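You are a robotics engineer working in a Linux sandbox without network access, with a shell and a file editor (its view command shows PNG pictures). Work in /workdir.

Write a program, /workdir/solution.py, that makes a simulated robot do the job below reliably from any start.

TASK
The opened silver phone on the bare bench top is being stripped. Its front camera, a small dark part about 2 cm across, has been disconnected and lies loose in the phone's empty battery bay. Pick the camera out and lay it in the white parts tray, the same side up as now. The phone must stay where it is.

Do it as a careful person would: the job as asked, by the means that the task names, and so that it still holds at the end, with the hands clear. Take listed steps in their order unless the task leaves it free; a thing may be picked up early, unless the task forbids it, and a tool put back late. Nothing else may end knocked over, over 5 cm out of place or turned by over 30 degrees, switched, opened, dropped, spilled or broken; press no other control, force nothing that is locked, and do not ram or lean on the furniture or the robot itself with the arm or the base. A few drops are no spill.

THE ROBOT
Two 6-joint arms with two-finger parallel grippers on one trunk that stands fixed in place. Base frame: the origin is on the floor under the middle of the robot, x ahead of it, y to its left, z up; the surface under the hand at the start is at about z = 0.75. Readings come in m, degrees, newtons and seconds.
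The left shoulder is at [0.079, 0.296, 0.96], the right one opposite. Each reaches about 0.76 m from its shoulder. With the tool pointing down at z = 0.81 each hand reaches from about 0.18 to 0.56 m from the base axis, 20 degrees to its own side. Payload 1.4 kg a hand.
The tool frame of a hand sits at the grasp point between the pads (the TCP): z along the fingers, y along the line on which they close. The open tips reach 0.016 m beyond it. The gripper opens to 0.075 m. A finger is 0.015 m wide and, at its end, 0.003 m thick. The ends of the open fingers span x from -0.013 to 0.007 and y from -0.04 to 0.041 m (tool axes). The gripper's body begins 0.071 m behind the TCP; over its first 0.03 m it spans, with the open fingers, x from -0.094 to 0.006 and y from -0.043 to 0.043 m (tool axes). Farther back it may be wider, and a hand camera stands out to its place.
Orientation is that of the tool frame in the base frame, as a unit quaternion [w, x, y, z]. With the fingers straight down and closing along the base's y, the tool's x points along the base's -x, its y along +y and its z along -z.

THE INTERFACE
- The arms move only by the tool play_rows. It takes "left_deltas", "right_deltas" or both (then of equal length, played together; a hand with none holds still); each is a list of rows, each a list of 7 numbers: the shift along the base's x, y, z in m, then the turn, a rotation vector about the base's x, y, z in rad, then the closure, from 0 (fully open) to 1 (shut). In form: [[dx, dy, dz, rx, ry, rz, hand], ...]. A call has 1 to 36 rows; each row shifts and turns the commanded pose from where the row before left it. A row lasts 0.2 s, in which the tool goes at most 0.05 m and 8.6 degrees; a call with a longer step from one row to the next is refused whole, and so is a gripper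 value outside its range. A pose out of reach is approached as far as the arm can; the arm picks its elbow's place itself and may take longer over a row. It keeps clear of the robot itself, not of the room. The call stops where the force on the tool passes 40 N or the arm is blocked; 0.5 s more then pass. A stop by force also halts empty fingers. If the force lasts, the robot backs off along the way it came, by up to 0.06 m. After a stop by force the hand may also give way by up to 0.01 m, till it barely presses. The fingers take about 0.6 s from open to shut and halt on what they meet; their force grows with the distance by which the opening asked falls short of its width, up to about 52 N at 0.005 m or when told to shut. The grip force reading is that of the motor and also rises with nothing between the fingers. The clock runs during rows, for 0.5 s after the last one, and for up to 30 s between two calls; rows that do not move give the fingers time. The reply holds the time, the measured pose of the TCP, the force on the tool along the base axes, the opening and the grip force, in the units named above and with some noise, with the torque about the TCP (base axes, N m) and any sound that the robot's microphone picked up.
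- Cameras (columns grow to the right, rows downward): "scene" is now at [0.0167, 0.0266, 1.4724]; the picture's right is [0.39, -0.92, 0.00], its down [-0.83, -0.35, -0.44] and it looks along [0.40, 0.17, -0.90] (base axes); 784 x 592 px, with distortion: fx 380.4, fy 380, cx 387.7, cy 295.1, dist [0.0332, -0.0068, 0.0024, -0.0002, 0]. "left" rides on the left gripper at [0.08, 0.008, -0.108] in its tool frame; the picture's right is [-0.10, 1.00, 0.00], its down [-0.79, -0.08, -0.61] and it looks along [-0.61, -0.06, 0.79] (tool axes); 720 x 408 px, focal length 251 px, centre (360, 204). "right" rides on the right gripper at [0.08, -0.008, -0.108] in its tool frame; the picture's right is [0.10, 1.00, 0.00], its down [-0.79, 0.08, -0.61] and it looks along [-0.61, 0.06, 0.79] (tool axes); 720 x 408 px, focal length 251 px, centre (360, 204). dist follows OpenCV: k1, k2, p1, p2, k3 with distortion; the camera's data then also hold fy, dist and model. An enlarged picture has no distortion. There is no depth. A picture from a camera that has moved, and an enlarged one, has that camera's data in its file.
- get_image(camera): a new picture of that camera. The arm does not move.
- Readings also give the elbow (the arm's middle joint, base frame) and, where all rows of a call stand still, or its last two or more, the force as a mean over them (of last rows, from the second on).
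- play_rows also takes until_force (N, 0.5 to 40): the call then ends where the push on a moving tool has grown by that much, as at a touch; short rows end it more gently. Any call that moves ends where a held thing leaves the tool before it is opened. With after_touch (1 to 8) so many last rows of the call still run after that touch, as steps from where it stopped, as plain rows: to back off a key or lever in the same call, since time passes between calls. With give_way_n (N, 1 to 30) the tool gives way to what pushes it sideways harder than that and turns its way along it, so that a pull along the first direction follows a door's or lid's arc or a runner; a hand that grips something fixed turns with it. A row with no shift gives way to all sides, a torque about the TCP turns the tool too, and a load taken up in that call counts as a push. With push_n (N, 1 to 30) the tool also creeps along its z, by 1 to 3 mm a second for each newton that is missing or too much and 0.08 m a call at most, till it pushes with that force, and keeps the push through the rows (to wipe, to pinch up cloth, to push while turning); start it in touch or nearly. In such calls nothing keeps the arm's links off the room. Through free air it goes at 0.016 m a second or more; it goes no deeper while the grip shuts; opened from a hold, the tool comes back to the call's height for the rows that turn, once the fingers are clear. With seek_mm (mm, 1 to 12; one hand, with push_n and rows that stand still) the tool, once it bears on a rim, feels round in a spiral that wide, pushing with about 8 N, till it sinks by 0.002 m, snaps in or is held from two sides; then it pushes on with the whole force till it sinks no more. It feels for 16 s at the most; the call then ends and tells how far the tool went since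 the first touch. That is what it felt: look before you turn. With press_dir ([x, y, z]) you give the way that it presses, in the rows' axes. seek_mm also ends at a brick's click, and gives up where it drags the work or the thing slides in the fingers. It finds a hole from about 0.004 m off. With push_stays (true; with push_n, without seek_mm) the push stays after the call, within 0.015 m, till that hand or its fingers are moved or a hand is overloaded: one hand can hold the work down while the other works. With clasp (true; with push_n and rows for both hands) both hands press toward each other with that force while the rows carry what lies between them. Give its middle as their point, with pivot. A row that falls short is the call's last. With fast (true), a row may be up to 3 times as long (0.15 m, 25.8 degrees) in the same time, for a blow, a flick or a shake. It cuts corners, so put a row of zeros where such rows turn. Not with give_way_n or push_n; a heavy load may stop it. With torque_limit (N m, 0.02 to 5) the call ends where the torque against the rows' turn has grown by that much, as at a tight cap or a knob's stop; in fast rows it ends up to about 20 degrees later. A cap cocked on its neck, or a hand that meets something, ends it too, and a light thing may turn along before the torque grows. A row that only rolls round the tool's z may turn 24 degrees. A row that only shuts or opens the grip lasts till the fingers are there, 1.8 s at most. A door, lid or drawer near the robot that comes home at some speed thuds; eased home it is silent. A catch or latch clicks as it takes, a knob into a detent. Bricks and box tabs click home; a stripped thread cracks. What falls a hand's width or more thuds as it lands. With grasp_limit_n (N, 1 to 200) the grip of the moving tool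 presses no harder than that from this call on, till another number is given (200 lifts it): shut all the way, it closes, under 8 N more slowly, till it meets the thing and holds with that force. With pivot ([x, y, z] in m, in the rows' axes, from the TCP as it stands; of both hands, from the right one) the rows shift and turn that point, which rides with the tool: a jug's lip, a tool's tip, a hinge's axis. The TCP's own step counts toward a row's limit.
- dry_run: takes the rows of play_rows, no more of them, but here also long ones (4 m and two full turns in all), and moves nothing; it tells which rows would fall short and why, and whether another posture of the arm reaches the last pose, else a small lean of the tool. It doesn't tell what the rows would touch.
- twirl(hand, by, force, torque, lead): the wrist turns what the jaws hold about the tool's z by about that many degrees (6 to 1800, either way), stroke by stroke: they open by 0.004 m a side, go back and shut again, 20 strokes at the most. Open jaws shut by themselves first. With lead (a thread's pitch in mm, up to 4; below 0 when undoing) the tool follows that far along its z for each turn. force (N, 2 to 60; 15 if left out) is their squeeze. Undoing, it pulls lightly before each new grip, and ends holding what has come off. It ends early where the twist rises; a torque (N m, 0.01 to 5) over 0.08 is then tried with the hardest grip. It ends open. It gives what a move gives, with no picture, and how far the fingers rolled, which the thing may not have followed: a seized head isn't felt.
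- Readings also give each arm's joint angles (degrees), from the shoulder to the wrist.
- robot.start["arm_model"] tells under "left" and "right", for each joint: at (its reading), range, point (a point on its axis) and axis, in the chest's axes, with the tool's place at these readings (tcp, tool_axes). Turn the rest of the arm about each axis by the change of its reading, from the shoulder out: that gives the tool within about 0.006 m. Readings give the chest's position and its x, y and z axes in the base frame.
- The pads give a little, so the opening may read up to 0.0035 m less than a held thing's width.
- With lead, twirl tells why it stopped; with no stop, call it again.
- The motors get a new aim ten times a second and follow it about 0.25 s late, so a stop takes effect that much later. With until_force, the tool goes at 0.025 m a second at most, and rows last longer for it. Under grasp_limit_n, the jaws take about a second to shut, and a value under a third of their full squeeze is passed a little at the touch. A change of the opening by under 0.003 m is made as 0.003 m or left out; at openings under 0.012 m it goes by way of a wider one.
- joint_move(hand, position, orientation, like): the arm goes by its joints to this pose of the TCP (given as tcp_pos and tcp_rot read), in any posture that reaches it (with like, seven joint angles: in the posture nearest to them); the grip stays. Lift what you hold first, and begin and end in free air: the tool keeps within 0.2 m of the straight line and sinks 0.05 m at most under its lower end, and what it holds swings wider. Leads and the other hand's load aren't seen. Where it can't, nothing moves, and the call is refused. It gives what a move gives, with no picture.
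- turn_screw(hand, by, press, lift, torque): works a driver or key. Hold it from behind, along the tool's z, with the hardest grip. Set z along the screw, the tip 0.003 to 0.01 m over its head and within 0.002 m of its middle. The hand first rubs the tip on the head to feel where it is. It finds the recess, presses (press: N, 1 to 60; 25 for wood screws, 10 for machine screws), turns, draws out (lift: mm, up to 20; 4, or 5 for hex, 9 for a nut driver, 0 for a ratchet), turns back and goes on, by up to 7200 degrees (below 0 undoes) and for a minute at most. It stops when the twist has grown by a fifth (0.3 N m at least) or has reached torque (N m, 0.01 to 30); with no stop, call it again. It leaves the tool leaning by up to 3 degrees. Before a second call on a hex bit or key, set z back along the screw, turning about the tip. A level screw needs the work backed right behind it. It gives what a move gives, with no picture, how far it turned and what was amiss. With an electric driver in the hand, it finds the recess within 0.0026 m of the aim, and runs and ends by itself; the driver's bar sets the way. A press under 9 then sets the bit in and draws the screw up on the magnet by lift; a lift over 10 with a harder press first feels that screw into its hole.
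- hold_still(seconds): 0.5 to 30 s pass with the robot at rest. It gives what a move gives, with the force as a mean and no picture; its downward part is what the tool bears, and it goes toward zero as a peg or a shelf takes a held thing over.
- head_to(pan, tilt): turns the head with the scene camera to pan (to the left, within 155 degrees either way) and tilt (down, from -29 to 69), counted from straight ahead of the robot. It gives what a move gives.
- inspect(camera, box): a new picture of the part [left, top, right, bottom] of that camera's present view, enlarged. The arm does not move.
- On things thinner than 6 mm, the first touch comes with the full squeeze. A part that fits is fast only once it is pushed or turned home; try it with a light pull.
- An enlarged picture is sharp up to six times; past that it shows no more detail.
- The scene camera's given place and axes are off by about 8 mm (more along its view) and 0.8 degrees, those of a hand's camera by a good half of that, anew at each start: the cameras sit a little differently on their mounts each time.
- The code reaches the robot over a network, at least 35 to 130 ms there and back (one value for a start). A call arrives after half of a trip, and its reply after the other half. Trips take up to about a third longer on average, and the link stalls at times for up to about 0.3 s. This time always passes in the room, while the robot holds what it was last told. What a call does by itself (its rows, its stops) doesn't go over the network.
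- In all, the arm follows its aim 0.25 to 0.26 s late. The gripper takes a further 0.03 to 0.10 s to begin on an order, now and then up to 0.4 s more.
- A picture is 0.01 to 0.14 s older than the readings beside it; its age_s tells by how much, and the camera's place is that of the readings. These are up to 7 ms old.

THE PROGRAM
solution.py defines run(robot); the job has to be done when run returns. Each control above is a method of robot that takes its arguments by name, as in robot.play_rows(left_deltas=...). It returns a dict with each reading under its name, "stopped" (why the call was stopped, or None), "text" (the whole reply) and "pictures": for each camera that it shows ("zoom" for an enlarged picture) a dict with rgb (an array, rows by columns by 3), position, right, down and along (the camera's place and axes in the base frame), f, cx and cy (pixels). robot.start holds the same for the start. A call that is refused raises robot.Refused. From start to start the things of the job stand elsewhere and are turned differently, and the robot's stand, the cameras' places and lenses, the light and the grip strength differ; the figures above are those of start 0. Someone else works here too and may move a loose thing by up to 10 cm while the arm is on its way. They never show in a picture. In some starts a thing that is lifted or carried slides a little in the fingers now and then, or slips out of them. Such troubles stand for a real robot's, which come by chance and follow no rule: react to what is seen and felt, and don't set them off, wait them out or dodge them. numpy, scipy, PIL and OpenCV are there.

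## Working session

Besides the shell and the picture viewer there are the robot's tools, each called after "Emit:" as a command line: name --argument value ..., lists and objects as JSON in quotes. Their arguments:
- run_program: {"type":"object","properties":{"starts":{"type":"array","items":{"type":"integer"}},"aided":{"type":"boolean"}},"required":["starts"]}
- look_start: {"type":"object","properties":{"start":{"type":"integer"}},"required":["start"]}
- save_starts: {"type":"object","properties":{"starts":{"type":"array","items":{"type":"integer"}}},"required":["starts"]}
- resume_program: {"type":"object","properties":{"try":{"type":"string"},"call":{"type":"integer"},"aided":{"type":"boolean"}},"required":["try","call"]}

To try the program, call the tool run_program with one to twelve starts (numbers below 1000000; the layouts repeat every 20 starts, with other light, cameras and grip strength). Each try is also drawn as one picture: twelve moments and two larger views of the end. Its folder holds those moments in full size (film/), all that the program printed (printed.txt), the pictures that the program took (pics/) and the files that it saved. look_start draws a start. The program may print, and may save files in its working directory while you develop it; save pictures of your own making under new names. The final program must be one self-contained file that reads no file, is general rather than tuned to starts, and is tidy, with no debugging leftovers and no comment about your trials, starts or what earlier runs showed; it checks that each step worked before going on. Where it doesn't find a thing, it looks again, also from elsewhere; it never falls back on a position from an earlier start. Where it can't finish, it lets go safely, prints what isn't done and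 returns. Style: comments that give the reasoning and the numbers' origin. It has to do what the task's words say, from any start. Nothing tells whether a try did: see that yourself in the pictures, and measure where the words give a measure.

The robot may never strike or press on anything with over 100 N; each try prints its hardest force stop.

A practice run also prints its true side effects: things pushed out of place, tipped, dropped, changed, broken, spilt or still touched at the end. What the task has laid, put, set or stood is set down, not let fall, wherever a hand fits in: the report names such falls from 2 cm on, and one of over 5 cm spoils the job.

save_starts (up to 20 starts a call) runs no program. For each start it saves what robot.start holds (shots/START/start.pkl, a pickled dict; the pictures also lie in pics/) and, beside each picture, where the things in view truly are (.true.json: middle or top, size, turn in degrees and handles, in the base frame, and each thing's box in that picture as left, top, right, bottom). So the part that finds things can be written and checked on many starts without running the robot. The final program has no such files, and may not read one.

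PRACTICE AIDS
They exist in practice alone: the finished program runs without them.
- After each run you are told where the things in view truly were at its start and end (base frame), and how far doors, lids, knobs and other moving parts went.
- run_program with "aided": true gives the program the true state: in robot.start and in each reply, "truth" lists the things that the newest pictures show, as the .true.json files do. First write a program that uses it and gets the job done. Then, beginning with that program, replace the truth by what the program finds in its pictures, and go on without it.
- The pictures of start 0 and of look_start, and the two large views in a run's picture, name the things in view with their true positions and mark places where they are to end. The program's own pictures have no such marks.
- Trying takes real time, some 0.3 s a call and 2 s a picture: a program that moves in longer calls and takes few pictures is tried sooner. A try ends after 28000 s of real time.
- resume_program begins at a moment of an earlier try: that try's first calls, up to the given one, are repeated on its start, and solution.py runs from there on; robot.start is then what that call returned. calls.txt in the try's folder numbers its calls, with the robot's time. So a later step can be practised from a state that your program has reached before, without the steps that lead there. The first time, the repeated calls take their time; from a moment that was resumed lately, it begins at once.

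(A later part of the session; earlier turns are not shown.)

View /workdir/runs/074_start133/film.png

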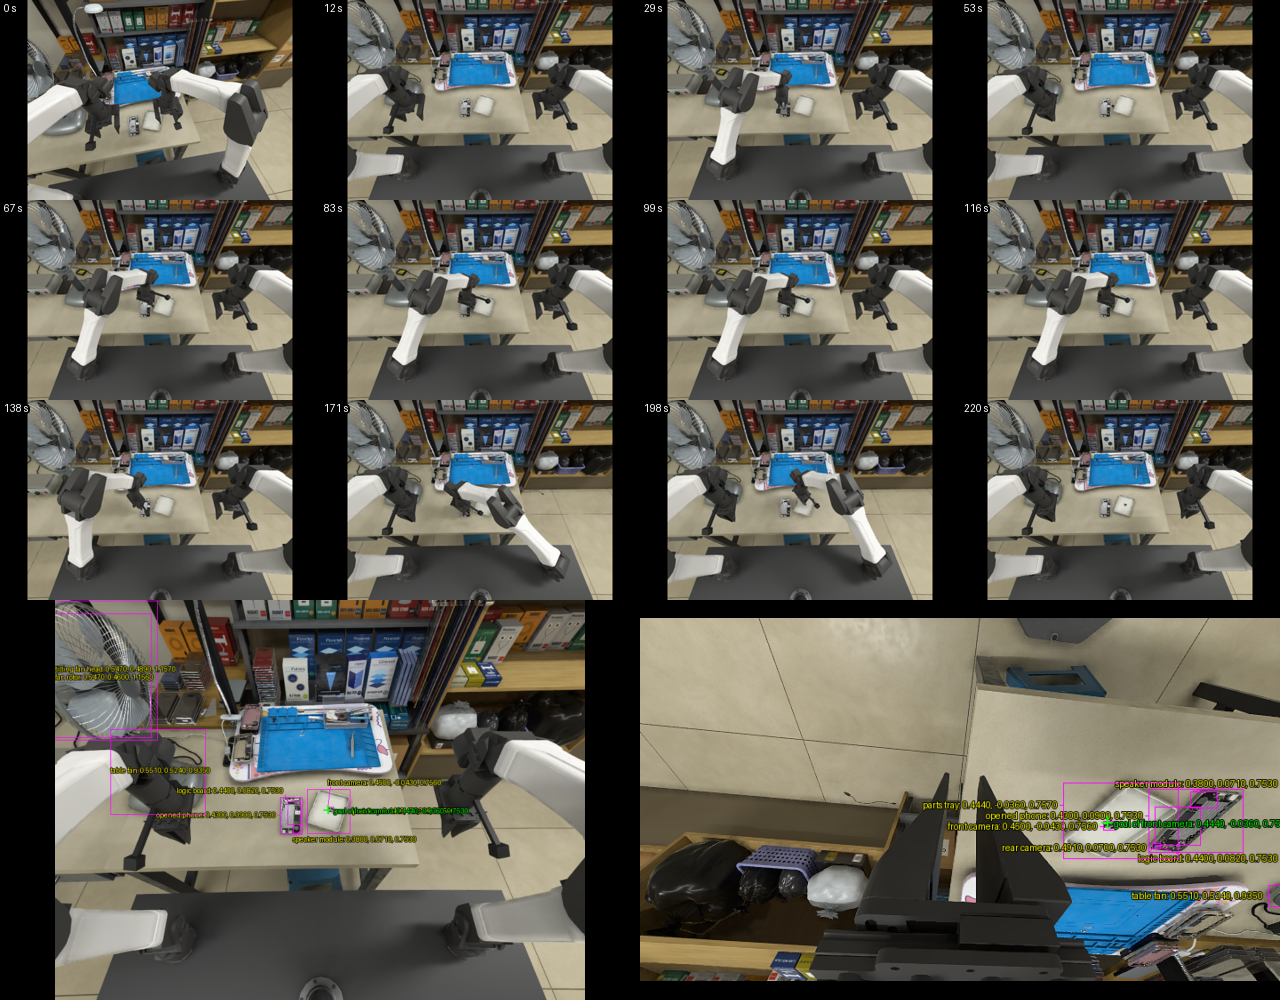

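Emit:
run_program --starts '[140,141,142,143,144,145,146,147,148,149]'

```text
start 140: the program ran to its end; ended at 84 s after 82 calls; force stops 0; side effects: none; picture: runs/075_start140/film.png
truly, at the start (base frame, m): front camera middle [0.476, 0.149, 0.753], turned -90.0 degrees; white parts tray top [0.422, -0.036, 0.753], turned -24.0 degrees; opened phone middle [0.48, 0.14, 0.753], turned -90.0 degrees; parts tray middle [0.422, -0.036, 0.757], turned -24.0 degrees; speaker module middle [0.43, 0.12, 0.753], turned -90.0 degrees; logic board middle [0.49, 0.132, 0.753], turned -90.0 degrees
truly, at the end (base frame, m): front camera middle [0.414, -0.044, 0.756], turned -131.0 degrees; white parts tray top [0.422, -0.036, 0.753], turned -24.0 degrees; opened phone middle [0.48, 0.14, 0.753], turned -90.0 degrees; phone screw middle [0.418, 0.129, 0.753], turned -90.0 degrees; speaker module middle [0.43, 0.12, 0.753], turned -90.0 degrees; phone screw middle [0.449, 0.127, 0.753], turned -90.0 degrees; phone screw middle [0.442, 0.112, 0.753], turned -90.0 degrees; logic board middle [0.49, 0.132, 0.753], turned -90.0 degrees; phone screw middle [0.511, 0.112, 0.753], turned -90.0 degrees; phone screw middle [0.531, 0.128, 0.753], turned -90.0 degrees; parts tray middle [0.422, -0.036, 0.757], turned -24.0 degrees; rear camera middle [0.541, 0.12, 0.753], turned -90.0 degrees; fan dial middle [0.566, 0.581, 0.951], turned to 0.0 degrees (shut 0.0, open 120.0); fan rotor middle [0.597, 0.509, 1.156], turned to -0.2 degrees (shut 0.0, open 360.0); table fan middle [0.601, 0.574, 0.935], turned -90.0 degrees; speaker module middle [0.699, 0.306, 0.8], turned -85.0 degrees
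truly, parts that move: fan dial turns from 0 (shut) to 120 (open) degrees: 0 at the start, 0 to 0 on the way, 0 at the end; fan rotor turns from 0 (shut) to 360 (open) degrees: -0.2 at the start, -0.2 to -0.2 on the way, -0.2 at the end; tweezer arm turns from 0 (shut) to 3 (open) degrees: 3.2 at the start, 3.2 to 3.2 on the way, 3.2 at the end
The front camera lies in the parts tray, lens up.

start 141: the program ran to its end; ended at 84 s after 80 calls; force stops 0; side effects: none; picture: runs/075_start141/film.png
truly, at the start (base frame, m): front camera middle [0.426, 0.099, 0.753], turned -90.0 degrees; white parts tray top [0.337, -0.108, 0.753], turned -27.0 degrees; opened phone middle [0.43, 0.09, 0.753], turned -90.0 degrees; parts tray middle [0.337, -0.108, 0.757], turned -27.0 degrees; speaker module middle [0.38, 0.07, 0.753], turned -90.0 degrees; logic board middle [0.44, 0.082, 0.753], turned -90.0 degrees; rear camera middle [0.491, 0.07, 0.753], turned -90.0 degrees; tweezer arm middle [0.709, -0.136, 0.792], turned to 3.2 degrees (shut 0.0, open 3.0); speaker module middle [0.649, 0.256, 0.8], turned -85.0 degrees; fan rotor middle [0.547, 0.459, 1.156], turned to -0.2 degrees (shut 0.0, open 360.0)
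truly, at the end (base frame, m): front camera middle [0.336, -0.104, 0.756], turned -147.0 degrees; white parts tray top [0.337, -0.108, 0.753], turned -27.0 degrees; opened phone middle [0.43, 0.09, 0.753], turned -90.0 degrees; parts tray middle [0.337, -0.108, 0.757], turned -27.0 degrees; speaker module middle [0.38, 0.07, 0.753], turned -90.0 degrees; logic board middle [0.44, 0.082, 0.753], turned -90.0 degrees; fan rotor middle [0.547, 0.459, 1.156], turned to -0.2 degrees (shut 0.0, open 360.0); table fan middle [0.551, 0.524, 0.935], turned -90.0 degrees; tilting fan head middle [0.547, 0.489, 1.157], turned to -0.0 degrees (shut 0.0, open 30.0); speaker module middle [0.649, 0.256, 0.8], turned -85.0 degrees
truly, parts that move: tweezer arm turns from 0 (shut) to 3 (open) degrees: 3.2 at the start, 3.2 to 3.2 on the way, 3.2 at the end; fan rotor turns from 0 (shut) to 360 (open) degrees: -0.2 at the start, -0.2 to -0.2 on the way, -0.2 at the end; tilting fan head turns from 0 (shut) to 30 (open) degrees: -0 at the start, -0 to -0 on the way, -0 at the end; fan dial turns from 0 (shut) to 120 (open) degrees: 0 at the start, 0 to 0 on the way, 0 at the end
The front camera lies in the parts tray, lens up.

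start 142: the program ran to its end; ended at 82 s after 83 calls; force stops 0; side effects: none; picture: runs/075_start142/film.png
truly, at the start (base frame, m): front camera middle [0.476, 0.099, 0.753], turned -90.0 degrees; white parts tray top [0.451, -0.092, 0.753], turned 121.0 degrees; opened phone middle [0.48, 0.09, 0.753], turned -90.0 degrees; parts tray middle [0.451, -0.092, 0.757], turned 121.0 degrees; speaker module middle [0.43, 0.07, 0.753], turned -90.0 degrees; logic board middle [0.49, 0.082, 0.753], turned -90.0 degrees; rear camera middle [0.541, 0.07, 0.753], turned -90.0 degrees; fan dial middle [0.566, 0.531, 0.951], turned to 0.0 degrees (shut 0.0, open 120.0); fan rotor middle [0.597, 0.459, 1.156], turned to -0.2 degrees (shut 0.0, open 360.0); tilting fan head middle [0.597, 0.489, 1.157], turned to -0.0 degrees (shut 0.0, open 30.0); table fan middle [0.601, 0.524, 0.935], turned -90.0 degrees; tweezer arm middle [0.759, -0.136, 0.792], turned to 3.2 degrees (shut 0.0, open 3.0); curved tweezers middle [0.769, -0.139, 0.787], turned -5.0 degrees
truly, at the end (base frame, m): front camera middle [0.451, -0.094, 0.756], turned -131.0 degrees; white parts tray top [0.452, -0.093, 0.753], turned 121.0 degrees; opened phone middle [0.48, 0.09, 0.753], turned -90.0 degrees; parts tray middle [0.452, -0.093, 0.757], turned 121.0 degrees; speaker module middle [0.43, 0.07, 0.753], turned -90.0 degrees; logic board middle [0.49, 0.082, 0.753], turned -90.0 degrees; table fan middle [0.601, 0.524, 0.935], turned -90.0 degrees; fan rotor middle [0.597, 0.459, 1.156], turned to -0.2 degrees (shut 0.0, open 360.0); tilting fan head middle [0.597, 0.489, 1.157], turned to -0.0 degrees (shut 0.0, open 30.0)
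truly, parts that move: fan dial turns from 0 (shut) to 120 (open) degrees: 0 at the start, 0 to 0 on the way, 0 at the end; fan rotor turns from 0 (shut) to 360 (open) degrees: -0.2 at the start, -0.2 to -0.2 on the way, -0.2 at the end; tilting fan head turns from 0 (shut) to 30 (open) degrees: -0 at the start, -0 to -0 on the way, -0 at the end; tweezer arm turns from 0 (shut) to 3 (open) degrees: 3.2 at the start, 3.2 to 3.2 on the way, 3.2 at the end
The front camera lies in the parts tray, lens up.

start 143: the program ran to its end; ended at 90 s after 91 calls; force stops 0; side effects: none; picture: runs/075_start143/film.png
truly, at the start (base frame, m): front camera middle [0.526, 0.099, 0.753], turned -90.0 degrees; white parts tray top [0.459, -0.085, 0.753], turned 34.0 degrees; opened phone middle [0.53, 0.09, 0.753], turned -90.0 degrees; parts tray middle [0.459, -0.085, 0.757], turned 34.0 degrees; speaker module middle [0.48, 0.07, 0.753], turned -90.0 degrees; logic board middle [0.539, 0.082, 0.753], turned -90.0 degrees; fan dial middle [0.616, 0.531, 0.951], turned to 0.0 degrees (shut 0.0, open 120.0); speaker module middle [0.749, 0.256, 0.8], turned -85.0 degrees
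truly, at the end (base frame, m): front camera middle [0.458, -0.095, 0.756], turned -128.0 degrees; white parts tray top [0.459, -0.085, 0.753], turned 34.0 degrees; opened phone middle [0.53, 0.09, 0.753], turned -90.0 degrees; parts tray middle [0.459, -0.085, 0.757], turned 34.0 degrees; speaker module middle [0.48, 0.07, 0.753], turned -90.0 degrees; phone screw middle [0.492, 0.062, 0.753], turned -90.0 degrees; logic board middle [0.54, 0.082, 0.753], turned -90.0 degrees; fan dial middle [0.616, 0.531, 0.951], turned to 0.0 degrees (shut 0.0, open 120.0); phone screw middle [0.561, 0.062, 0.753], turned -90.0 degrees; rear camera middle [0.591, 0.07, 0.753], turned -90.0 degrees
truly, parts that move: fan dial turns from 0 (shut) to 120 (open) degrees: 0 at the start, 0 to 0 on the way, 0 at the end; tweezer arm turns from 0 (shut) to 3 (open) degrees: 3.2 at the start, 3.2 to 3.2 on the way, 3.2 at the end
The front camera lies in the parts tray, lens up.

start 144: the program ran to its end; ended at 82 s after 78 calls; force stops 0; side effects: none; picture: runs/075_start144/film.png
truly, at the start (base frame, m): front camera middle [0.426, 0.099, 0.753], turned -90.0 degrees; white parts tray top [0.376, -0.115, 0.753], turned -167.0 degrees; opened phone middle [0.43, 0.09, 0.753], turned -90.0 degrees; parts tray middle [0.376, -0.115, 0.757], turned -167.0 degrees; speaker module middle [0.38, 0.07, 0.753], turned -90.0 degrees; logic board middle [0.44, 0.082, 0.753], turned -90.0 degrees; rear camera middle [0.491, 0.07, 0.753], turned -90.0 degrees; speaker module middle [0.649, 0.256, 0.8], turned -85.0 degrees; tweezer arm middle [0.709, -0.136, 0.792], turned to 3.2 degrees (shut 0.0, open 3.0); fan rotor middle [0.547, 0.459, 1.156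], turned to -0.2 degrees (shut 0.0, open 360.0); fan dial middle [0.516, 0.531, 0.951], turned to 0.0 degrees (shut 0.0, open 120.0)
truly, at the end (base frame, m): front camera middle [0.379, -0.106, 0.756], turned -142.0 degrees; white parts tray top [0.376, -0.115, 0.753], turned -167.0 degrees; opened phone middle [0.43, 0.09, 0.753], turned -90.0 degrees; parts tray middle [0.376, -0.115, 0.757], turned -167.0 degrees; speaker module middle [0.38, 0.07, 0.753], turned -90.0 degrees; fan dial middle [0.516, 0.531, 0.951], turned to 0.0 degrees (shut 0.0, open 120.0); logic board middle [0.44, 0.082, 0.753], turned -90.0 degrees; rear camera middle [0.491, 0.07, 0.753], turned -90.0 degrees; table fan middle [0.551, 0.524, 0.935], turned -90.0 degrees; fan rotor middle [0.547, 0.459, 1.156], turned to -0.2 degrees (shut 0.0, open 360.0); tilting fan head middle [0.547, 0.489, 1.157], turned to -0.0 degrees (shut 0.0, open 30.0); speaker module middle [0.649, 0.256, 0.8], turned -85.0 degrees
truly, parts that move: tweezer arm turns from 0 (shut) to 3 (open) degrees: 3.2 at the start, 3.2 to 3.2 on the way, 3.2 at the end; fan rotor turns from 0 (shut) to 360 (open) degrees: -0.2 at the start, -0.2 to -0.2 on the way, -0.2 at the end; fan dial turns from 0 (shut) to 120 (open) degrees: 0 at the start, 0 to 0 on the way, 0 at the end; tilting fan head turns from 0 (shut) to 30 (open) degrees: -0 at the start, -0 to -0 on the way, -0 at the end
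The front camera lies in the parts tray, lens up.

start 145: the program ran to its end; ended at 81 s after 77 calls; force stops 0; side effects: none; picture: runs/075_start145/film.png
truly, at the start (base frame, m): front camera middle [0.476, 0.099, 0.753], turned -90.0 degrees; white parts tray top [0.394, -0.031, 0.753], turned 178.0 degrees; opened phone middle [0.48, 0.09, 0.753], turned -90.0 degrees; parts tray middle [0.394, -0.031, 0.757], turned 178.0 degrees; speaker module middle [0.43, 0.07, 0.753], turned -90.0 degrees; logic board middle [0.489, 0.082, 0.753], turned -90.0 degrees; fan rotor middle [0.597, 0.46, 1.156], turned to -0.2 degrees (shut 0.0, open 360.0); fan dial middle [0.566, 0.531, 0.951], turned to 0.0 degrees (shut 0.0, open 120.0)
truly, at the end (base frame, m): front camera middle [0.398, -0.023, 0.756], turned -132.0 degrees; white parts tray top [0.394, -0.031, 0.753], turned 178.0 degrees; opened phone middle [0.48, 0.09, 0.753], turned -90.0 degrees; phone screw middle [0.417, 0.079, 0.753], turned -90.0 degrees; speaker module middle [0.43, 0.07, 0.753], turned -90.0 degrees; phone screw middle [0.448, 0.077, 0.753], turned -90.0 degrees; phone screw middle [0.442, 0.062, 0.753], turned -90.0 degrees; parts tray middle [0.394, -0.031, 0.757], turned 178.0 degrees; fan dial middle [0.566, 0.531, 0.951], turned to 0.0 degrees (shut 0.0, open 120.0); logic board middle [0.489, 0.082, 0.753], turned -90.0 degrees; phone screw middle [0.511, 0.062, 0.753], turned -90.0 degrees; table fan middle [0.601, 0.524, 0.935], turned -90.0 degrees; fan rotor middle [0.597, 0.46, 1.156], turned to -0.2 degrees (shut 0.0, open 360.0); tilting fan head middle [0.597, 0.489, 1.157], turned to -0.0 degrees (shut 0.0, open 30.0)
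truly, parts that move: fan rotor turns from 0 (shut) to 360 (open) degrees: -0.2 at the start, -0.2 to -0.2 on the way, -0.2 at the end; fan dial turns from 0 (shut) to 120 (open) degrees: 0 at the start, 0 to 0 on the way, 0 at the end; tilting fan head turns from 0 (shut) to 30 (open) degrees: -0 at the start, -0 to -0 on the way, -0 at the end; tweezer arm turns from 0 (shut) to 3 (open) degrees: 3.2 at the start, 3.2 to 3.2 on the way, 3.2 at the end
The front camera lies in the parts tray, lens up.

start 146: the program ran to its end; ended at 142 s after 141 calls; force stops 0; side effects: none; picture: runs/075_start146/film.png
truly, at the start (base frame, m): front camera middle [0.476, 0.049, 0.753], turned -90.0 degrees; white parts tray top [0.447, -0.21, 0.753], turned -165.0 degrees; opened phone middle [0.48, 0.04, 0.753], turned -90.0 degrees; fan dial middle [0.566, 0.481, 0.951], turned to 0.0 degrees (shut 0.0, open 120.0); table fan middle [0.601, 0.474, 0.935], turned -90.0 degrees; parts tray middle [0.447, -0.21, 0.757], turned -165.0 degrees; tilting fan head middle [0.597, 0.439, 1.157], turned to -0.0 degrees (shut 0.0, open 30.0); fan rotor middle [0.597, 0.409, 1.156], turned to -0.2 degrees (shut 0.0, open 360.0); speaker module middle [0.43, 0.02, 0.753], turned -90.0 degrees; warming plate switch middle [0.595, 0.725, 0.782], turned to -12.0 degrees (shut -12.0, open 12.0); mobile phone middle [0.67, 0.642, 0.754], turned -88.0 degrees; logic board middle [0.49, 0.032, 0.753], turned -90.0 degrees; warming plate dial middle [0.588, 0.78, 0.78], turned to 0.0 degrees (shut 0.0, open 120.0); rear camera middle [0.541, 0.02, 0.753], turned -90.0 degrees
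truly, at the end (base frame, m): front camera middle [0.445, -0.194, 0.756], turned -142.0 degrees; white parts tray top [0.448, -0.212, 0.753], turned -165.0 degrees; opened phone middle [0.481, 0.033, 0.753], turned -92.0 degrees; parts tray middle [0.448, -0.212, 0.757], turned -165.0 degrees; speaker module middle [0.43, 0.015, 0.753], turned -92.0 degrees; table fan middle [0.601, 0.474, 0.935], turned -90.0 degrees; fan rotor middle [0.597, 0.409, 1.156], turned to -0.2 degrees (shut 0.0, open 360.0); logic board middle [0.49, 0.024, 0.753], turned -92.0 degrees; tilting fan head middle [0.597, 0.439, 1.157], turned to -0.0 degrees (shut 0.0, open 30.0); rear camera middle [0.541, 0.01, 0.753], turned -92.0 degrees
truly, parts that move: fan dial turns from 0 (shut) to 120 (open) degrees: 0 at the start, 0 to 0 on the way, 0 at the end; tilting fan head turns from 0 (shut) to 30 (open) degrees: -0 at the start, -0 to -0 on the way, -0 at the end; fan rotor turns from 0 (shut) to 360 (open) degrees: -0.2 at the start, -0.2 to -0.2 on the way, -0.2 at the end; warming plate switch turns from -12 (shut) to 12 (open) degrees: -12 at the start, -12 to -12 on the way, -12 at the end; warming plate dial turns from 0 (shut) to 120 (open) degrees: 0 at the start, 0 to 0 on the way, 0 at the end; tweezer arm turns from 0 (shut) to 3 (open) degrees: 3.2 at the start, 3.2 to 3.2 on the way, 3.2 at the end; flat screwdriver swivel turns from 0 (shut) to 360 (open) degrees: 0 at the start, 0 to 0 on the way, 0 at the end
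Looking again: the fingers did not close on the part
The front camera lies in the parts tray, lens up.

start 147: the program ran to its end; ended at 82 s after 84 calls; force stops 0; side effects: none; picture: runs/075_start147/film.png
truly, at the start (base frame, m): front camera middle [0.476, 0.149, 0.753], turned -90.0 degrees; white parts tray top [0.45, -0.088, 0.753], turned 84.0 degrees; opened phone middle [0.48, 0.14, 0.753], turned -90.0 degrees; parts tray middle [0.45, -0.088, 0.757], turned 84.0 degrees; speaker module middle [0.43, 0.12, 0.753], turned -90.0 degrees; logic board middle [0.49, 0.132, 0.753], turned -90.0 degrees; speaker module middle [0.699, 0.306, 0.8], turned -85.0 degrees; fan rotor middle [0.597, 0.509, 1.156], turned to -0.2 degrees (shut 0.0, open 360.0); fan dial middle [0.566, 0.581, 0.951], turned to 0.0 degrees (shut 0.0, open 120.0)
truly, at the end (base frame, m): front camera middle [0.45, -0.094, 0.756], turned -133.0 degrees; white parts tray top [0.45, -0.089, 0.753], turned 84.0 degrees; opened phone middle [0.48, 0.14, 0.753], turned -90.0 degrees; speaker module middle [0.43, 0.12, 0.753], turned -90.0 degrees; parts tray middle [0.45, -0.089, 0.757], turned 84.0 degrees; logic board middle [0.49, 0.132, 0.753], turned -90.0 degrees; fan dial middle [0.566, 0.581, 0.951], turned to 0.0 degrees (shut 0.0, open 120.0); fan rotor middle [0.597, 0.509, 1.156], turned to -0.2 degrees (shut 0.0, open 360.0); table fan middle [0.601, 0.574, 0.935], turned -90.0 degrees
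truly, parts that move: fan rotor turns from 0 (shut) to 360 (open) degrees: -0.2 at the start, -0.2 to -0.2 on the way, -0.2 at the end; fan dial turns from 0 (shut) to 120 (open) degrees: 0 at the start, 0 to 0 on the way, 0 at the end; tweezer arm turns from 0 (shut) to 3 (open) degrees: 3.2 at the start, 3.2 to 3.2 on the way, 3.2 at the end; cross screwdriver swivel turns from 0 (shut) to 360 (open) degrees: -1.6 at the start, -1.6 to -1.6 on the way, -1.6 at the end
The front camera lies in the parts tray, lens up.

start 148: the program ran to its end; ended at 87 s after 79 calls; force stops 0; side effects: none; picture: runs/075_start148/film.png
truly, at the start (base frame, m): front camera middle [0.426, 0.149, 0.753], turned -90.0 degrees; white parts tray top [0.374, -0.109, 0.753], turned -84.0 degrees; opened phone middle [0.43, 0.14, 0.753], turned -90.0 degrees; parts tray middle [0.374, -0.109, 0.757], turned -84.0 degrees; speaker module middle [0.38, 0.12, 0.753], turned -90.0 degrees; logic board middle [0.439, 0.132, 0.753], turned -90.0 degrees; rear camera middle [0.491, 0.12, 0.753], turned -90.0 degrees; tweezer arm middle [0.709, -0.086, 0.792], turned to 3.2 degrees (shut 0.0, open 3.0); speaker module middle [0.649, 0.306, 0.8], turned -85.0 degrees; speaker module middle [0.662, 0.301, 0.793], turned -81.0 degrees; repair mat middle [0.75, 0.05, 0.786], turned -88.0 degrees
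truly, at the end (base frame, m): front camera middle [0.38, -0.101, 0.756], turned -148.0 degrees; white parts tray top [0.375, -0.111, 0.753], turned -84.0 degrees; opened phone middle [0.43, 0.14, 0.753], turned -90.0 degrees; speaker module middle [0.38, 0.12, 0.753], turned -90.0 degrees; parts tray middle [0.375, -0.111, 0.757], turned -84.0 degrees; logic board middle [0.439, 0.132, 0.753], turned -90.0 degrees; rear camera middle [0.491, 0.12, 0.753], turned -90.0 degrees; speaker module middle [0.649, 0.306, 0.8], turned -85.0 degrees; table fan middle [0.551, 0.574, 0.935], turned -90.0 degrees; fan rotor middle [0.547, 0.51, 1.156], turned to -0.2 degrees (shut 0.0, open 360.0); tilting fan head middle [0.547, 0.539, 1.157], turned to -0.0 degrees (shut 0.0, open 30.0)
truly, parts that move: tweezer arm turns from 0 (shut) to 3 (open) degrees: 3.2 at the start, 3.2 to 3.2 on the way, 3.2 at the end; fan rotor turns from 0 (shut) to 360 (open) degrees: -0.2 at the start, -0.2 to -0.2 on the way, -0.2 at the end; tilting fan head turns from 0 (shut) to 30 (open) degrees: -0 at the start, -0 to -0 on the way, -0 at the end; cross screwdriver swivel turns from 0 (shut) to 360 (open) degrees: -1.6 at the start, -1.6 to -1.6 on the way, -1.6 at the end; fan dial turns from 0 (shut) to 120 (open) degrees: 0 at the start, 0 to 0 on the way, 0 at the end
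The front camera lies in the parts tray, lens up.

start 149: the program ran to its end; ended at 121 s after 118 calls; force stops 0; side effects: none; picture: runs/075_start149/film.png
truly, at the start (base frame, m): front camera middle [0.426, 0.099, 0.753], turned -90.0 degrees; white parts tray top [0.36, -0.132, 0.753], turned 131.0 degrees; opened phone middle [0.43, 0.09, 0.753], turned -90.0 degrees; parts tray middle [0.36, -0.132, 0.757], turned 131.0 degrees; fan dial middle [0.516, 0.533, 0.952], turned to 0.0 degrees (shut 0.0, open 120.0); speaker module middle [0.38, 0.07, 0.753], turned -90.0 degrees; logic board middle [0.439, 0.082, 0.753], turned -90.0 degrees; table fan middle [0.551, 0.525, 0.935], turned -91.0 degrees; rear camera middle [0.491, 0.07, 0.753], turned -90.0 degrees; fan rotor middle [0.546, 0.459, 1.156], turned to 0.3 degrees (shut 0.0, open 360.0); tilting fan head middle [0.546, 0.489, 1.156], turned to -0.0 degrees (shut 0.0, open 30.0); tweezer arm middle [0.709, -0.136, 0.792], turned to 3.2 degrees (shut 0.0, open 3.0); curved tweezers middle [0.719, -0.139, 0.787], turned -5.0 degrees; speaker module middle [0.649, 0.256, 0.8], turned -85.0 degrees
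truly, at the end (base frame, m): front camera middle [0.371, -0.134, 0.756], turned -142.0 degrees; white parts tray top [0.36, -0.132, 0.753], turned 131.0 degrees; opened phone middle [0.43, 0.09, 0.753], turned -90.0 degrees; parts tray middle [0.36, -0.132, 0.757], turned 131.0 degrees; speaker module middle [0.38, 0.07, 0.753], turned -90.0 degrees; logic board middle [0.439, 0.082, 0.753], turned -90.0 degrees; rear camera middle [0.491, 0.07, 0.753], turned -90.0 degrees; table fan middle [0.551, 0.525, 0.935], turned -91.0 degrees; fan rotor middle [0.546, 0.459, 1.156], turned to 0.3 degrees (shut 0.0, open 360.0); tilting fan head middle [0.546, 0.489, 1.156], turned to -0.0 degrees (shut 0.0, open 30.0); speaker module middle [0.649, 0.256, 0.8], turned -85.0 degrees
truly, parts that move: fan dial turns from 0 (shut) to 120 (open) degrees: 0 at the start, 0 to 0 on the way, 0 at the end; fan rotor turns from 0 (shut) to 360 (open) degrees: 0.3 at the start, 0.3 to 0.3 on the way, 0.3 at the end; tilting fan head turns from 0 (shut) to 30 (open) degrees: -0 at the start, -0 to -0 on the way, -0 at the end; tweezer arm turns from 0 (shut) to 3 (open) degrees: 3.2 at the start, 3.2 to 3.2 on the way, 3.2 at the end
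The front camera lies in the parts tray, lens up.
```

```bash
cd /workdir && ls runs/075_start146 runs/075_start146/pics | head -100; cat runs/075_start146/calls.txt | cut -c1-220 | head -90
```

```text
runs/075_start146:
calls.txt
film
film.png
pics
printed.txt
solution.py

runs/075_start146/pics:
000_left.json
000_left.png
000_right.json
000_right.png
000_scene.json
000_scene.png
006_scene.json
006_scene.png
007_zoom.json
007_zoom.png
011_zoom.json
011_zoom.png
015_zoom.json
015_zoom.png
017_zoom.json
017_zoom.png
024_zoom.json
024_zoom.png
039_zoom.json
039_zoom.png
053_zoom.json
053_zoom.png
065_zoom.json
065_zoom.png
082_scene.json
082_scene.png
083_zoom.json
083_zoom.png
084_zoom.json
084_zoom.png
088_zoom.json
088_zoom.png
091_zoom.json
091_zoom.png
103_zoom.json
103_zoom.png
113_zoom.json
113_zoom.png
128_scene.json
128_scene.png
162_scene.json
162_scene.png
163_zoom.json
163_zoom.png
164_zoom.json
164_zoom.png
1 2.4 s play_rows
2 4.0 s play_rows
3 5.5 s play_rows
4 6.7 s head_to
5 6.7 s get_image
6 8.8 s inspect
7 12.0 s play_rows
8 15.6 s play_rows
9 15.7 s inspect
10 17.1 s play_rows
11 19.3 s play_rows
12 19.4 s inspect
13 20.6 s play_rows
14 20.6 s inspect
15 21.9 s play_rows
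16 22.7 s play_rows
17 23.5 s play_rows
18 24.2 s play_rows
19 25.0 s play_rows
20 25.1 s inspect
21 26.3 s play_rows
22 27.1 s play_rows
23 27.9 s play_rows
24 28.7 s play_rows
25 29.5 s play_rows
26 30.2 s play_rows
27 31.0 s play_rows
28 31.8 s play_rows
29 32.6 s play_rows
30 33.4 s play_rows
31 34.1 s play_rows
32 34.9 s play_rows
33 35.0 s inspect
34 36.1 s play_rows
35 36.9 s play_rows
36 37.6 s play_rows
37 38.4 s play_rows
38 39.2 s play_rows
39 40.0 s play_rows
40 40.8 s play_rows
41 41.5 s play_rows
42 42.3 s play_rows
43 43.1 s play_rows
44 43.9 s play_rows
45 43.9 s inspect
46 45.2 s play_rows
47 46.0 s play_rows
48 46.7 s play_rows
49 47.5 s play_rows
50 48.3 s play_rows
51 49.1 s play_rows
52 49.9 s play_rows
53 50.6 s play_rows
54 51.4 s play_rows
55 52.2 s play_rows
56 52.3 s inspect
57 54.4 s play_rows
58 55.5 s play_rows
59 56.5 s play_rows
60 57.3 s play_rows
61 58.1 s play_rows
62 58.9 s play_rows
63 59.6 s play_rows
64 60.4 s play_rows
65 61.2 s play_rows
66 62.0 s play_rows
67 63.1 s play_rows
68 67.5 s play_rows
69 68.6 s head_to
70 68.7 s get_image
71 70.8 s inspect
72 71.2 s inspect
73 74.5 s play_rows
74 78.9 s play_rows
75 79.0 s inspect
76 80.4 s play_rows
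77 80.5 s inspect
78 81.7 s play_rows
79 82.5 s play_rows
80 83.4 s play_rows
81 84.2 s play_rows
82 85.0 s play_rows
83 85.7 s play_rows
84 86.5 s play_rows
85 87.3 s play_rows
86 88.1 s play_rows
87 88.8 s play_rows
88 88.9 s inspect
89 90.1 s play_rows
90 90.9 s play_rows
```

```bash
cd /workdir && cat src/c_job.py
```

```text
# ---------------------------------------------------------------- planning

Scene = namedtuple("Scene", "phone bay features tray clutter part")
Grasp = namedtuple("Grasp", "arm grip yaw tilt release")
Release = namedtuple("Release", "spot yaw tilt")


def part_margin(part, box):
    """How far the whole part lies inside a box; negative if some of it is outside."""
    return min(margin_inside(part.xy + point, box) for point in part_points(FLEX, part.yaw, part.lens_up))


def ground(scene):
    """The height of what the part lies on, and the boxes whose sides are walls to the fingers."""
    xy = scene.part.xy
    if part_margin(scene.part, scene.bay) > -2 * MM:
        return BAY_FLOOR, [scene.bay]
    if margin_inside(xy, scene.phone) > 0:      # on the boards; a finger outside the phone would shove it
        return BOARD_TOP, [scene.phone]
    if margin_inside(xy, scene.tray) > 0:
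        return TRAY_FLOOR, [scene.tray._replace(size=np.array(TRAY_SIZE) - 2 * TRAY_WALL)]
    return 0.0, [scene.phone, scene.tray]


def cube_grip(turn, handicap):
    """A grip for the part lens up, when its flex lies too flat to be pinched.  Off the heading of
    choice a finger stands on the connector or the wing, and off the square, corners can slip out."""
    width = np.ptp(rectangle(CUBE_SIZE) @ flat_turn(turn)[:, 1])
    middle = flat_turn(turn) @ CUBE_AIM
    return Grip(turn, middle, 7 * MM, width * MM, handicap + np.degrees(wrap(4 * turn) / 4) ** 2 / 10)


def edge_grip(turn, handicap):
    """A grip for the part lens down, on the raised flex's edges.  It is the surer, the more nearly the
    points that the pads meet lie opposite each other; the tips stand 2.5 mm short of the nearer one."""
    along, across = (FLEX @ flat_turn(turn)).T
    met = [along[np.abs(across - edge) < 0.3].mean() for edge in (across.min(), across.max())]
    middle = flat_turn(turn) @ (min(met) - 2.5, (across.min() + across.max()) / 2)
    return Grip(turn, middle, EDGE_WIDTH, np.ptp(across) * MM, handicap + 5 * np.ptp(met))


def grips(lens_up):
    """The grip of choice, and others all round for where it does not fit."""
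    grip, best_turn = (cube_grip, 0.0) if lens_up else (edge_grip, WING_AHEAD)
    return [grip(best_turn, 0)] + [grip(turn, 80) for turn in np.radians(np.arange(-180, 180, 15))]


def grip_place(part, grip):
    """Where the fingertips go for a grip, and their heading."""
    ahead = part_points(direction(grip.turn)[:2], part.yaw, part.lens_up)
    return part.xy + part_points(grip.middle, part.yaw, part.lens_up), heading(ahead)


def room_for_fingers(scene, grip):
    """The least distance from the half open fingers to a wall; negative if they would stand on it."""
    xy, yaw = grip_place(scene.part, grip)
    span = grip.width + 2 * (FINGER_GAP + TIP_THICKNESS)
    corners = xy + rectangle((FINGER_WIDTH, span), (FINGER_WIDTH / 2, 0)) @ flat_turn(yaw).T
    return min((np.sign(margin_inside(scene.part.xy, box)) * margin_inside(corner, box)
                for box in ground(scene)[1] for corner in corners), default=np.inf)


def tray_release(arm, tray, tilts):
    """Where and with which of these tilts an arm lets go in the tray; None if it is out of reach.

    Tilt gives reach, and so does stopping short of the middle; 2 mm of that count as a degree.
    """
    yaw = arm.outward(tray.xy)
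    for _, short, tilt in sorted((tilt + short / 2, short, tilt) for short in (0, 10, 20) for tilt in tilts):
        spot = np.append(tray.xy, BENCH_Z + TRAY_FLOOR) - short * MM * direction(yaw)
        if margin_inside(spot[:2], tray) > TRAY_MARGIN and arm.can_work(spot + arm.offset, attitude(yaw, tilt)):
            return Release(spot + arm.offset, yaw, tilt)
    return None


def bench_release(arm, other, phone, tray, tilts):
    """A bare spot between phone and tray from which the other hand can take the part on, or None."""
    for tilt in tilts:
        for xy in np.linspace(tray.xy, phone.xy, 20):
            spot, yaw = np.append(xy, BENCH_Z), (arm.outward(xy) + other.outward(xy)) / 2
            if (max(margin_inside(xy, phone), margin_inside(xy, tray)) < -TRAY_MARGIN
                    and arm.can_work(spot + arm.offset, attitude(yaw, tilt))
                    and other.can_work(spot, attitude(yaw, GRIP_TILTS[-3]))):
                return Release(spot + arm.offset, yaw, tilt)
    return None


def turning_place(arm, scene):
    """The spot and heading with most room for turning the part over, or None.

    The spots lie close around the phone, where there is bench.  The hand can lean back only when it
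    heads 30 degrees or more off its arm; heading to the left leaves the part handy for the cube grip.
    """
    options = []
    along, radius = TURNING_ROOM.T
    for local in product(np.linspace(-0.1, 0.1, 9), np.linspace(-0.16, 0.16, 17)):
        xy = scene.phone.xy + flat_turn(scene.phone.yaw) @ local
        for yaw in arm.outward(xy) + np.radians(np.arange(30, 101, 10)):
            room = scene.clutter.query(xy + np.outer(along, direction(yaw)[:2]))[0] - radius
            options.append((room.min(), Release(np.append(xy, BENCH_Z) + arm.offset, yaw, GRIP_TILTS[0])))
    for room, place in sorted(options, key=lambda option: -option[0]):
        lane = [place.spot + ahead * direction(place.yaw) for ahead in (-RUN_UP, RUN_UP / 2)]
        if (room > 0 and all(arm.can_work(spot, attitude(place.yaw, BACK_TILT)) for spot in lane)
                and arm.can_work(place.spot, attitude(arm.outward(place.spot), STEEP_TILT))):
            return place
    return None


def clear_views(arm, scene, rotation):
    """Places for the fingertips, best first, at which their camera sees them against bare bench."""
    sight = rotation @ TIP_SIGHT
    beyond = SHADOWLESS_HEIGHT / -sight[2]      # the bench's distance past the tips, per theirs from the camera
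    spread = (1 + beyond) * FULL_OPENING / 2 * rotation[:2, 1]

    def merit(xy):
        """The line of sight errs by up to 3 cm; where there is room for that, nearer is better."""
        behind = np.array([xy + spread, xy - spread])
        room = min(*scene.clutter.query(behind)[0], *np.linalg.norm(behind - scene.part.xy, axis=1))
        return min(room, 0.05) - 0.1 * np.linalg.norm(xy - scene.phone.xy)

    for xy in sorted(scene.phone.xy + list(product(np.linspace(-0.12, 0.12, 9), repeat=2)), key=merit, reverse=True):
        place = np.append(xy, BENCH_Z) - beyond * sight
        if arm.linkage.reaches(place - rotation @ STATED_TIP, rotation):
            yield place


def plan_grasp(arm, grip, spot, yaw, release):
    """A cost and the most upright grasp that reaches the spot and suits the release, if there is one.

    An upright grip is the surest.  More tilt at the release tips the part up by the difference; it
    sinks back flat when it is set down.  A hand with no release of its own is the last choice.
    """
    for tilt in GRIP_TILTS:
        tipping = max(release.tilt - tilt, 0) if release else 0
        if tipping <= TIPPING and arm.can_work(spot, arm.skew.T @ attitude(yaw, tilt)):
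            return tilt ** 2 / 8 + (tipping if release else 200), Grasp(arm, grip, yaw, tilt, release)
    return np.inf, None


def choose_grasp(arms, scene, missed):
    """The hand and grip that cost least.  missed holds the headings of grips that have just failed."""
    lens_up = scene.part.lens_up
    releases = [tray_release(arm, scene.tray, RELEASE_TILTS) if lens_up else turning_place(arm, scene)
                for arm in arms]
    least_cost, best = np.inf, None
    for grip in grips(lens_up):
        xy, yaw = grip_place(scene.part, grip)
        # Walls are known to about 2 mm.  Coming 2 mm too near one outweighs the grip of choice, and
        # so do two misses at about this heading.
        handicap = (grip.handicap + 45 * max(2 - room_for_fingers(scene, grip) / MM, 0)
                    + 60 * sum(abs(wrap(yaw - miss)) < np.radians(20) for miss in missed))
        for arm, release in zip(arms, releases):
            if handicap < least_cost:
                spot = np.append(xy, BENCH_Z + ground(scene)[0]) + arm.offset
                cost, grasp = plan_grasp(arm, grip, spot, yaw, release)
                if cost + handicap < least_cost:
                    least_cost, best = cost + handicap, grasp
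    if best is None:
        raise Setback("neither hand reaches the part")
    return best


def release_tilts(grasp):
    return [tilt for tilt in RELEASE_TILTS if 0 <= tilt - grasp.tilt <= TIPPING]


# ---------------------------------------------------------------- the job

class Job:
    def __init__(self, robot):
        self.robot = robot
        self.arms = [Arm(robot, "left"), Arm(robot, "right")]
        self.last_place = []        # where the part was last seen or left the fingers, once it has been
        self.origin = None          # the way to put it back where it was last picked up
        self.missed = []            # headings of the grips that failed since it was last lifted

    def other(self, arm):
        return self.arms[arm is self.arms[0]]

    def head_view(self):
        return View(self.robot.get_image(camera="scene")["pictures"]["scene"])

    def head_zoom(self, view, xy):
        return enlarge(self.robot, "scene", view.size, view.project(np.append(xy, BENCH_Z)), 6)

    def see_tray(self, view, xy, half):
        return find_tray(view, xy, half, np.vstack([arm.link_points() for arm in self.arms]))

    def leave_part(self, arm):
        arm.let_go()
        self.last_place = [(arm.tip - arm.offset)[:2]]

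    def put_back(self, arm):
        """Return a held part to where it came from; if that has just failed, sink to whatever is below."""
        origin, self.origin = self.origin, None
        if origin:
            arm.rise(origin.spot[2] + CARRY_HEIGHT - arm.tip[2])
            self.set_down(arm, origin)
        else:
            with suppress(Setback):
                arm.touch_down(np.append(arm.tip[:2], BENCH_Z + arm.offset[2]))

    def clear_hands(self):
        """Lay down what is still held, then go straight up and beside the trunk, out of the head's view."""
        for arm, side in zip(self.arms, (1, -1)):
            if arm.holding and arm.tip[2] > BENCH_Z + arm.offset[2] + 0.01:
                self.put_back(arm)
            if arm.closure == 1.0:
                self.leave_part(arm)
            if arm.tip[2] < BENCH_Z + 0.025:
                arm.rise(CARRY_HEIGHT)
            if side * arm.tip[1] > PARK[1] + 0.03:      # tall things stand at the bench's edge out there
                arm.draw_in()
            park = PARK * (1, side, 1)
            if np.linalg.norm(arm.tip - park) > 0.03:
                arm.move(park, attitude(0, 0))

    def survey(self):
        """Phone, tray and part by the head camera, or None.

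        An enlarged picture covers 0.12 m around its middle.  The likely places are tried from each
        angle of the head before the bench around the phone is.
        """
        for far, (pan, tilt) in product((False, True), HEAD_ANGLES):
            self.robot.head_to(pan=pan, tilt=tilt)
            view = self.head_view()
            phone, tray = find_phone(view, *WORK_AREA), self.see_tray(view, *WORK_AREA)
            if phone is None or tray is None:
                continue
            close_up = self.head_zoom(view, phone.xy)
            phone = find_phone(close_up, phone.xy, 0.11) or phone
            for xy in circle(0.15, phone.xy)[::4] if far else (*self.last_place, phone.xy, tray.xy):
                part = find_part(close_up if xy is phone.xy else self.head_zoom(view, xy), xy, 0.12)
                if part is not None:
                    self.last_place = [part.xy]
                    return Scene(phone, find_bay(close_up, phone), phone_features(close_up, phone.xy, 0.08),
                                 tray, find_clutter(view), part)
        return None

    def measure_fingertips(self, grasp, scene):
        """Find the wide open fingers in the hand camera's picture."""
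        arm, outward = grasp.arm, grasp.arm.outward(scene.part.xy)
        # High up, the arm reaches only with the hand within 45 degrees of its own heading.
        rotation = attitude(outward + np.clip(wrap(grasp.yaw - outward), -np.pi / 4, np.pi / 4), GRIP_TILTS[0])
        arm.open_to(FULL_OPENING)
        for place in islice(clear_views(arm, scene, rotation), 4):
            arm.move(place, rotation)
            tip = find_fingertips(arm.look(2.5), arm.tcp, arm.rotation, arm.opening)
            if tip is not None:
                # The tips truly are about where stated, so the bench seems shifted as much as they do.
                arm.tip_in_tool, arm.offset = tip, rotation @ (tip - STATED_TIP)
                return
        raise Setback("the fingertips do not show clearly")

    def sight_part(self, grasp, scene, spot, floor_z=None, first_look=False):
        """The part by the hand camera: the grip's place in the arm's readings, and its heading.

        It is looked for only as far around the expected spot as that can err, so that none of the
        phone's fittings is mistaken for it.  Until the floor has been felt, its height and the hand's
        skew come from the phone's picture.
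        """
        arm, part = grasp.arm, scene.part
        view, radius = arm.look(2 if first_look else 3), 0.04 if first_look else 0.012
        xy = spot[:2] + part.xy - grip_place(part, grasp.grip)[0]
        if floor_z is None:
            located = locate_camera(view, scene.phone, scene.features)
            if located:
                skew, position = located
                offset = view.turned(skew, arm.tip).position - position
                if np.linalg.norm(offset) > 0.04:       # more than head camera and arm err together
                    raise Setback("the phone is not where it was")
                arm.skew, arm.offset = skew, offset
                if first_look:
                    xy, radius = part.xy + offset[:2], 0.02
            floor_z = BENCH_Z + ground(scene)[0] + arm.offset[2]
        view = view.turned(arm.skew, arm.tip)
        fit = fit_part(view, part.lens_up, np.append(xy, floor_z), radius, part.yaw, 30)
        if fit.score < 0.85 * LEAST_SCORE[part.lens_up]:    # fingers and walls may hide some of it
            raise Setback("the part is not where it was")
        xy, yaw = grip_place(part._replace(xy=fit.xy, yaw=fit.yaw), grasp.grip)
        return np.append(xy, floor_z), yaw

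    def approach(self, grasp, scene):
        """Bring the half open fingers over the part, looking and choosing the tilt anew on the way."""
        arm = grasp.arm
        if arm.tip_in_tool is STATED_TIP:
            self.measure_fingertips(grasp, scene)
        arm.open_to(grasp.grip.width + 2 * FINGER_GAP)
        xy, yaw = grip_place(scene.part, grasp.grip)
        spot = np.append(xy, BENCH_Z + ground(scene)[0]) + arm.offset
        for height in (HOVER_HEIGHT, LOW_HEIGHT, LOW_HEIGHT):
            _, grasp = plan_grasp(arm, grasp.grip, spot, yaw, grasp.release)
            if grasp is None:
                raise Setback("the part is out of reach")
            arm.move(spot + height * UP, arm.skew.T @ attitude(yaw, grasp.tilt))
            planned = spot
            spot, yaw = self.sight_part(grasp, scene, spot, first_look=height == HOVER_HEIGHT)
            if height == LOW_HEIGHT and np.linalg.norm(spot - planned) < 4 * MM:    # a third of the spare reach
                break
        return grasp, spot

    def straddle(self, grasp, scene, spot):
        """Set the fingertips on the floor on both sides of the part, and look whether they are."""
        arm, allowance = grasp.arm, TOUCH_SLIDE * direction(grasp.yaw)
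        for _ in range(5):
            arm.lower(spot - allowance, 0.01)
            spot, _ = self.sight_part(grasp, scene, spot)
            arm.touch_down(spot - allowance)
            spot, _ = self.sight_part(grasp, scene, spot, floor_z=arm.tip[2])
            error = arm.tip - spot
            if np.all(np.abs(error[:2] @ flat_turn(grasp.yaw)) < GRIP_PLAY):
                return
            allowance += 0.8 * error    # most of an error comes again, the rest is chance
            arm.rise(0.01)
        raise Setback("the fingers did not come down beside the part")

    def pick(self, scene):
        """Grip the part and lift it; gives the grasp as made."""
        grasp = choose_grasp(self.arms, scene, self.missed)
        arm = grasp.arm
        self.missed.append(grasp.yaw)
        grasp, spot = self.approach(grasp, scene)
        self.straddle(grasp, scene, spot)
        arm.offset[2] = arm.tip[2] - BENCH_Z - ground(scene)[0]
        self.origin = Release(arm.tip, grasp.yaw, grasp.tilt)
        arm.grip_and_lift(grasp.grip)
        self.missed.clear()
        return grasp

    def carry(self, grasp, scene):
        """Take the part over the tray, and follow the tray if it is moved meanwhile.

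        Two looks in a row must agree.  Half hidden, the tray can seem 2 cm off, which still leaves
        room for the part; so that much passes when looking again brings no better agreement.
        """
        arm, tray, tilts = grasp.arm, scene.tray, release_tilts(grasp)
        for agreement in (0.01, 0.01, 0.01, 0.025):
            release = tray_release(arm, tray, tilts) or bench_release(arm, self.other(arm), scene.phone, tray, tilts)
            if release is None:
                break
            # The second place, back where the part came from, leaves the head a free view.
            for place in (release, self.origin):
                arm.hover(place)
                seen = self.see_tray(self.head_view(), tray.xy, 0.2)
                if seen is not None:
                    break
            else:
                break
            if np.linalg.norm(seen.xy - tray.xy) < agreement:
                return release
            tray = seen
        raise Setback("the tray cannot be seen or reached")

    def set_down(self, arm, release):
        arm.hover(release)
        arm.move(release.spot + LOW_HEIGHT * UP, arm.aim[1], step=SLOW)
        arm.touch_down(release.spot)
        self.leave_part(arm)

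    def turn_over(self, grasp):
        """Turn a part that is held lens down, wing ahead, onto its back.

        The hand can pitch by 70 degrees before its camera or its body comes near the bench.  So it
        grips the part anew from behind and leans back, which points the wing nearly straight down.
        Dragged along the bench in a loose grip, the wing then swings on past the vertical, and the
        part sinks onto its back when it is let go.
        """
        arm, place = grasp.arm, grasp.release
        self.set_down(arm, Release(place.spot, arm.outward(place.spot), STEEP_TILT))
        start = arm.tip - RUN_UP * direction(place.yaw) + HOVER_HEIGHT * UP
        arm.grip_and_lift(grasp.grip)
        arm.move(start, attitude(place.yaw, BACK_TILT))
        arm.shut(LOOSE_GRIP)
        arm.drag_down(direction(place.yaw))
        self.leave_part(arm)

    def advance(self, scene):
        """Pick the part up and bring it one step nearer to lying lens up in the tray."""
        grasp = self.pick(scene)
        arm = grasp.arm
        if scene.part.lens_up:
            self.set_down(arm, self.carry(grasp, scene))
        elif grasp.release is None:         # this hand has no room to turn it over
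            relay = bench_release(arm, self.other(arm), scene.phone, scene.tray, release_tilts(grasp))
            self.set_down(arm, relay or self.origin)
        elif np.isclose(grasp.grip.turn, WING_AHEAD):
            self.turn_over(grasp)
        else:
            # Lay it so that this grip and the next, wing ahead, each take half of the turn between
            # them.  By way of the arm's own heading, the wrist turns the right way round.
            place = Release(grasp.release.spot, arm.outward(grasp.release.spot), grasp.tilt)
            arm.hover(place)
            self.set_down(arm, place._replace(yaw=place.yaw - wrap(grasp.grip.turn - WING_AHEAD) / 2))


def run(robot):
    job = Job(robot)
    for rounds_left in reversed(range(ROUNDS)):
        try:
            job.clear_hands()
            scene = job.survey()
            if scene is None:
                print("The phone, the tray or the part is nowhere in sight.")
                break
            if scene.part.lens_up and part_margin(scene.part, scene.tray) > 0:
                print("The front camera lies in the parts tray, lens up.")
                return
            if rounds_left > 1:     # the last rounds only let go, draw back and check
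                job.advance(scene)
        except (Setback, robot.Refused) as setback:
            print(f"Looking again: {setback}")
    print("Not done: the front camera was not seen lying lens up in the parts tray.")
```

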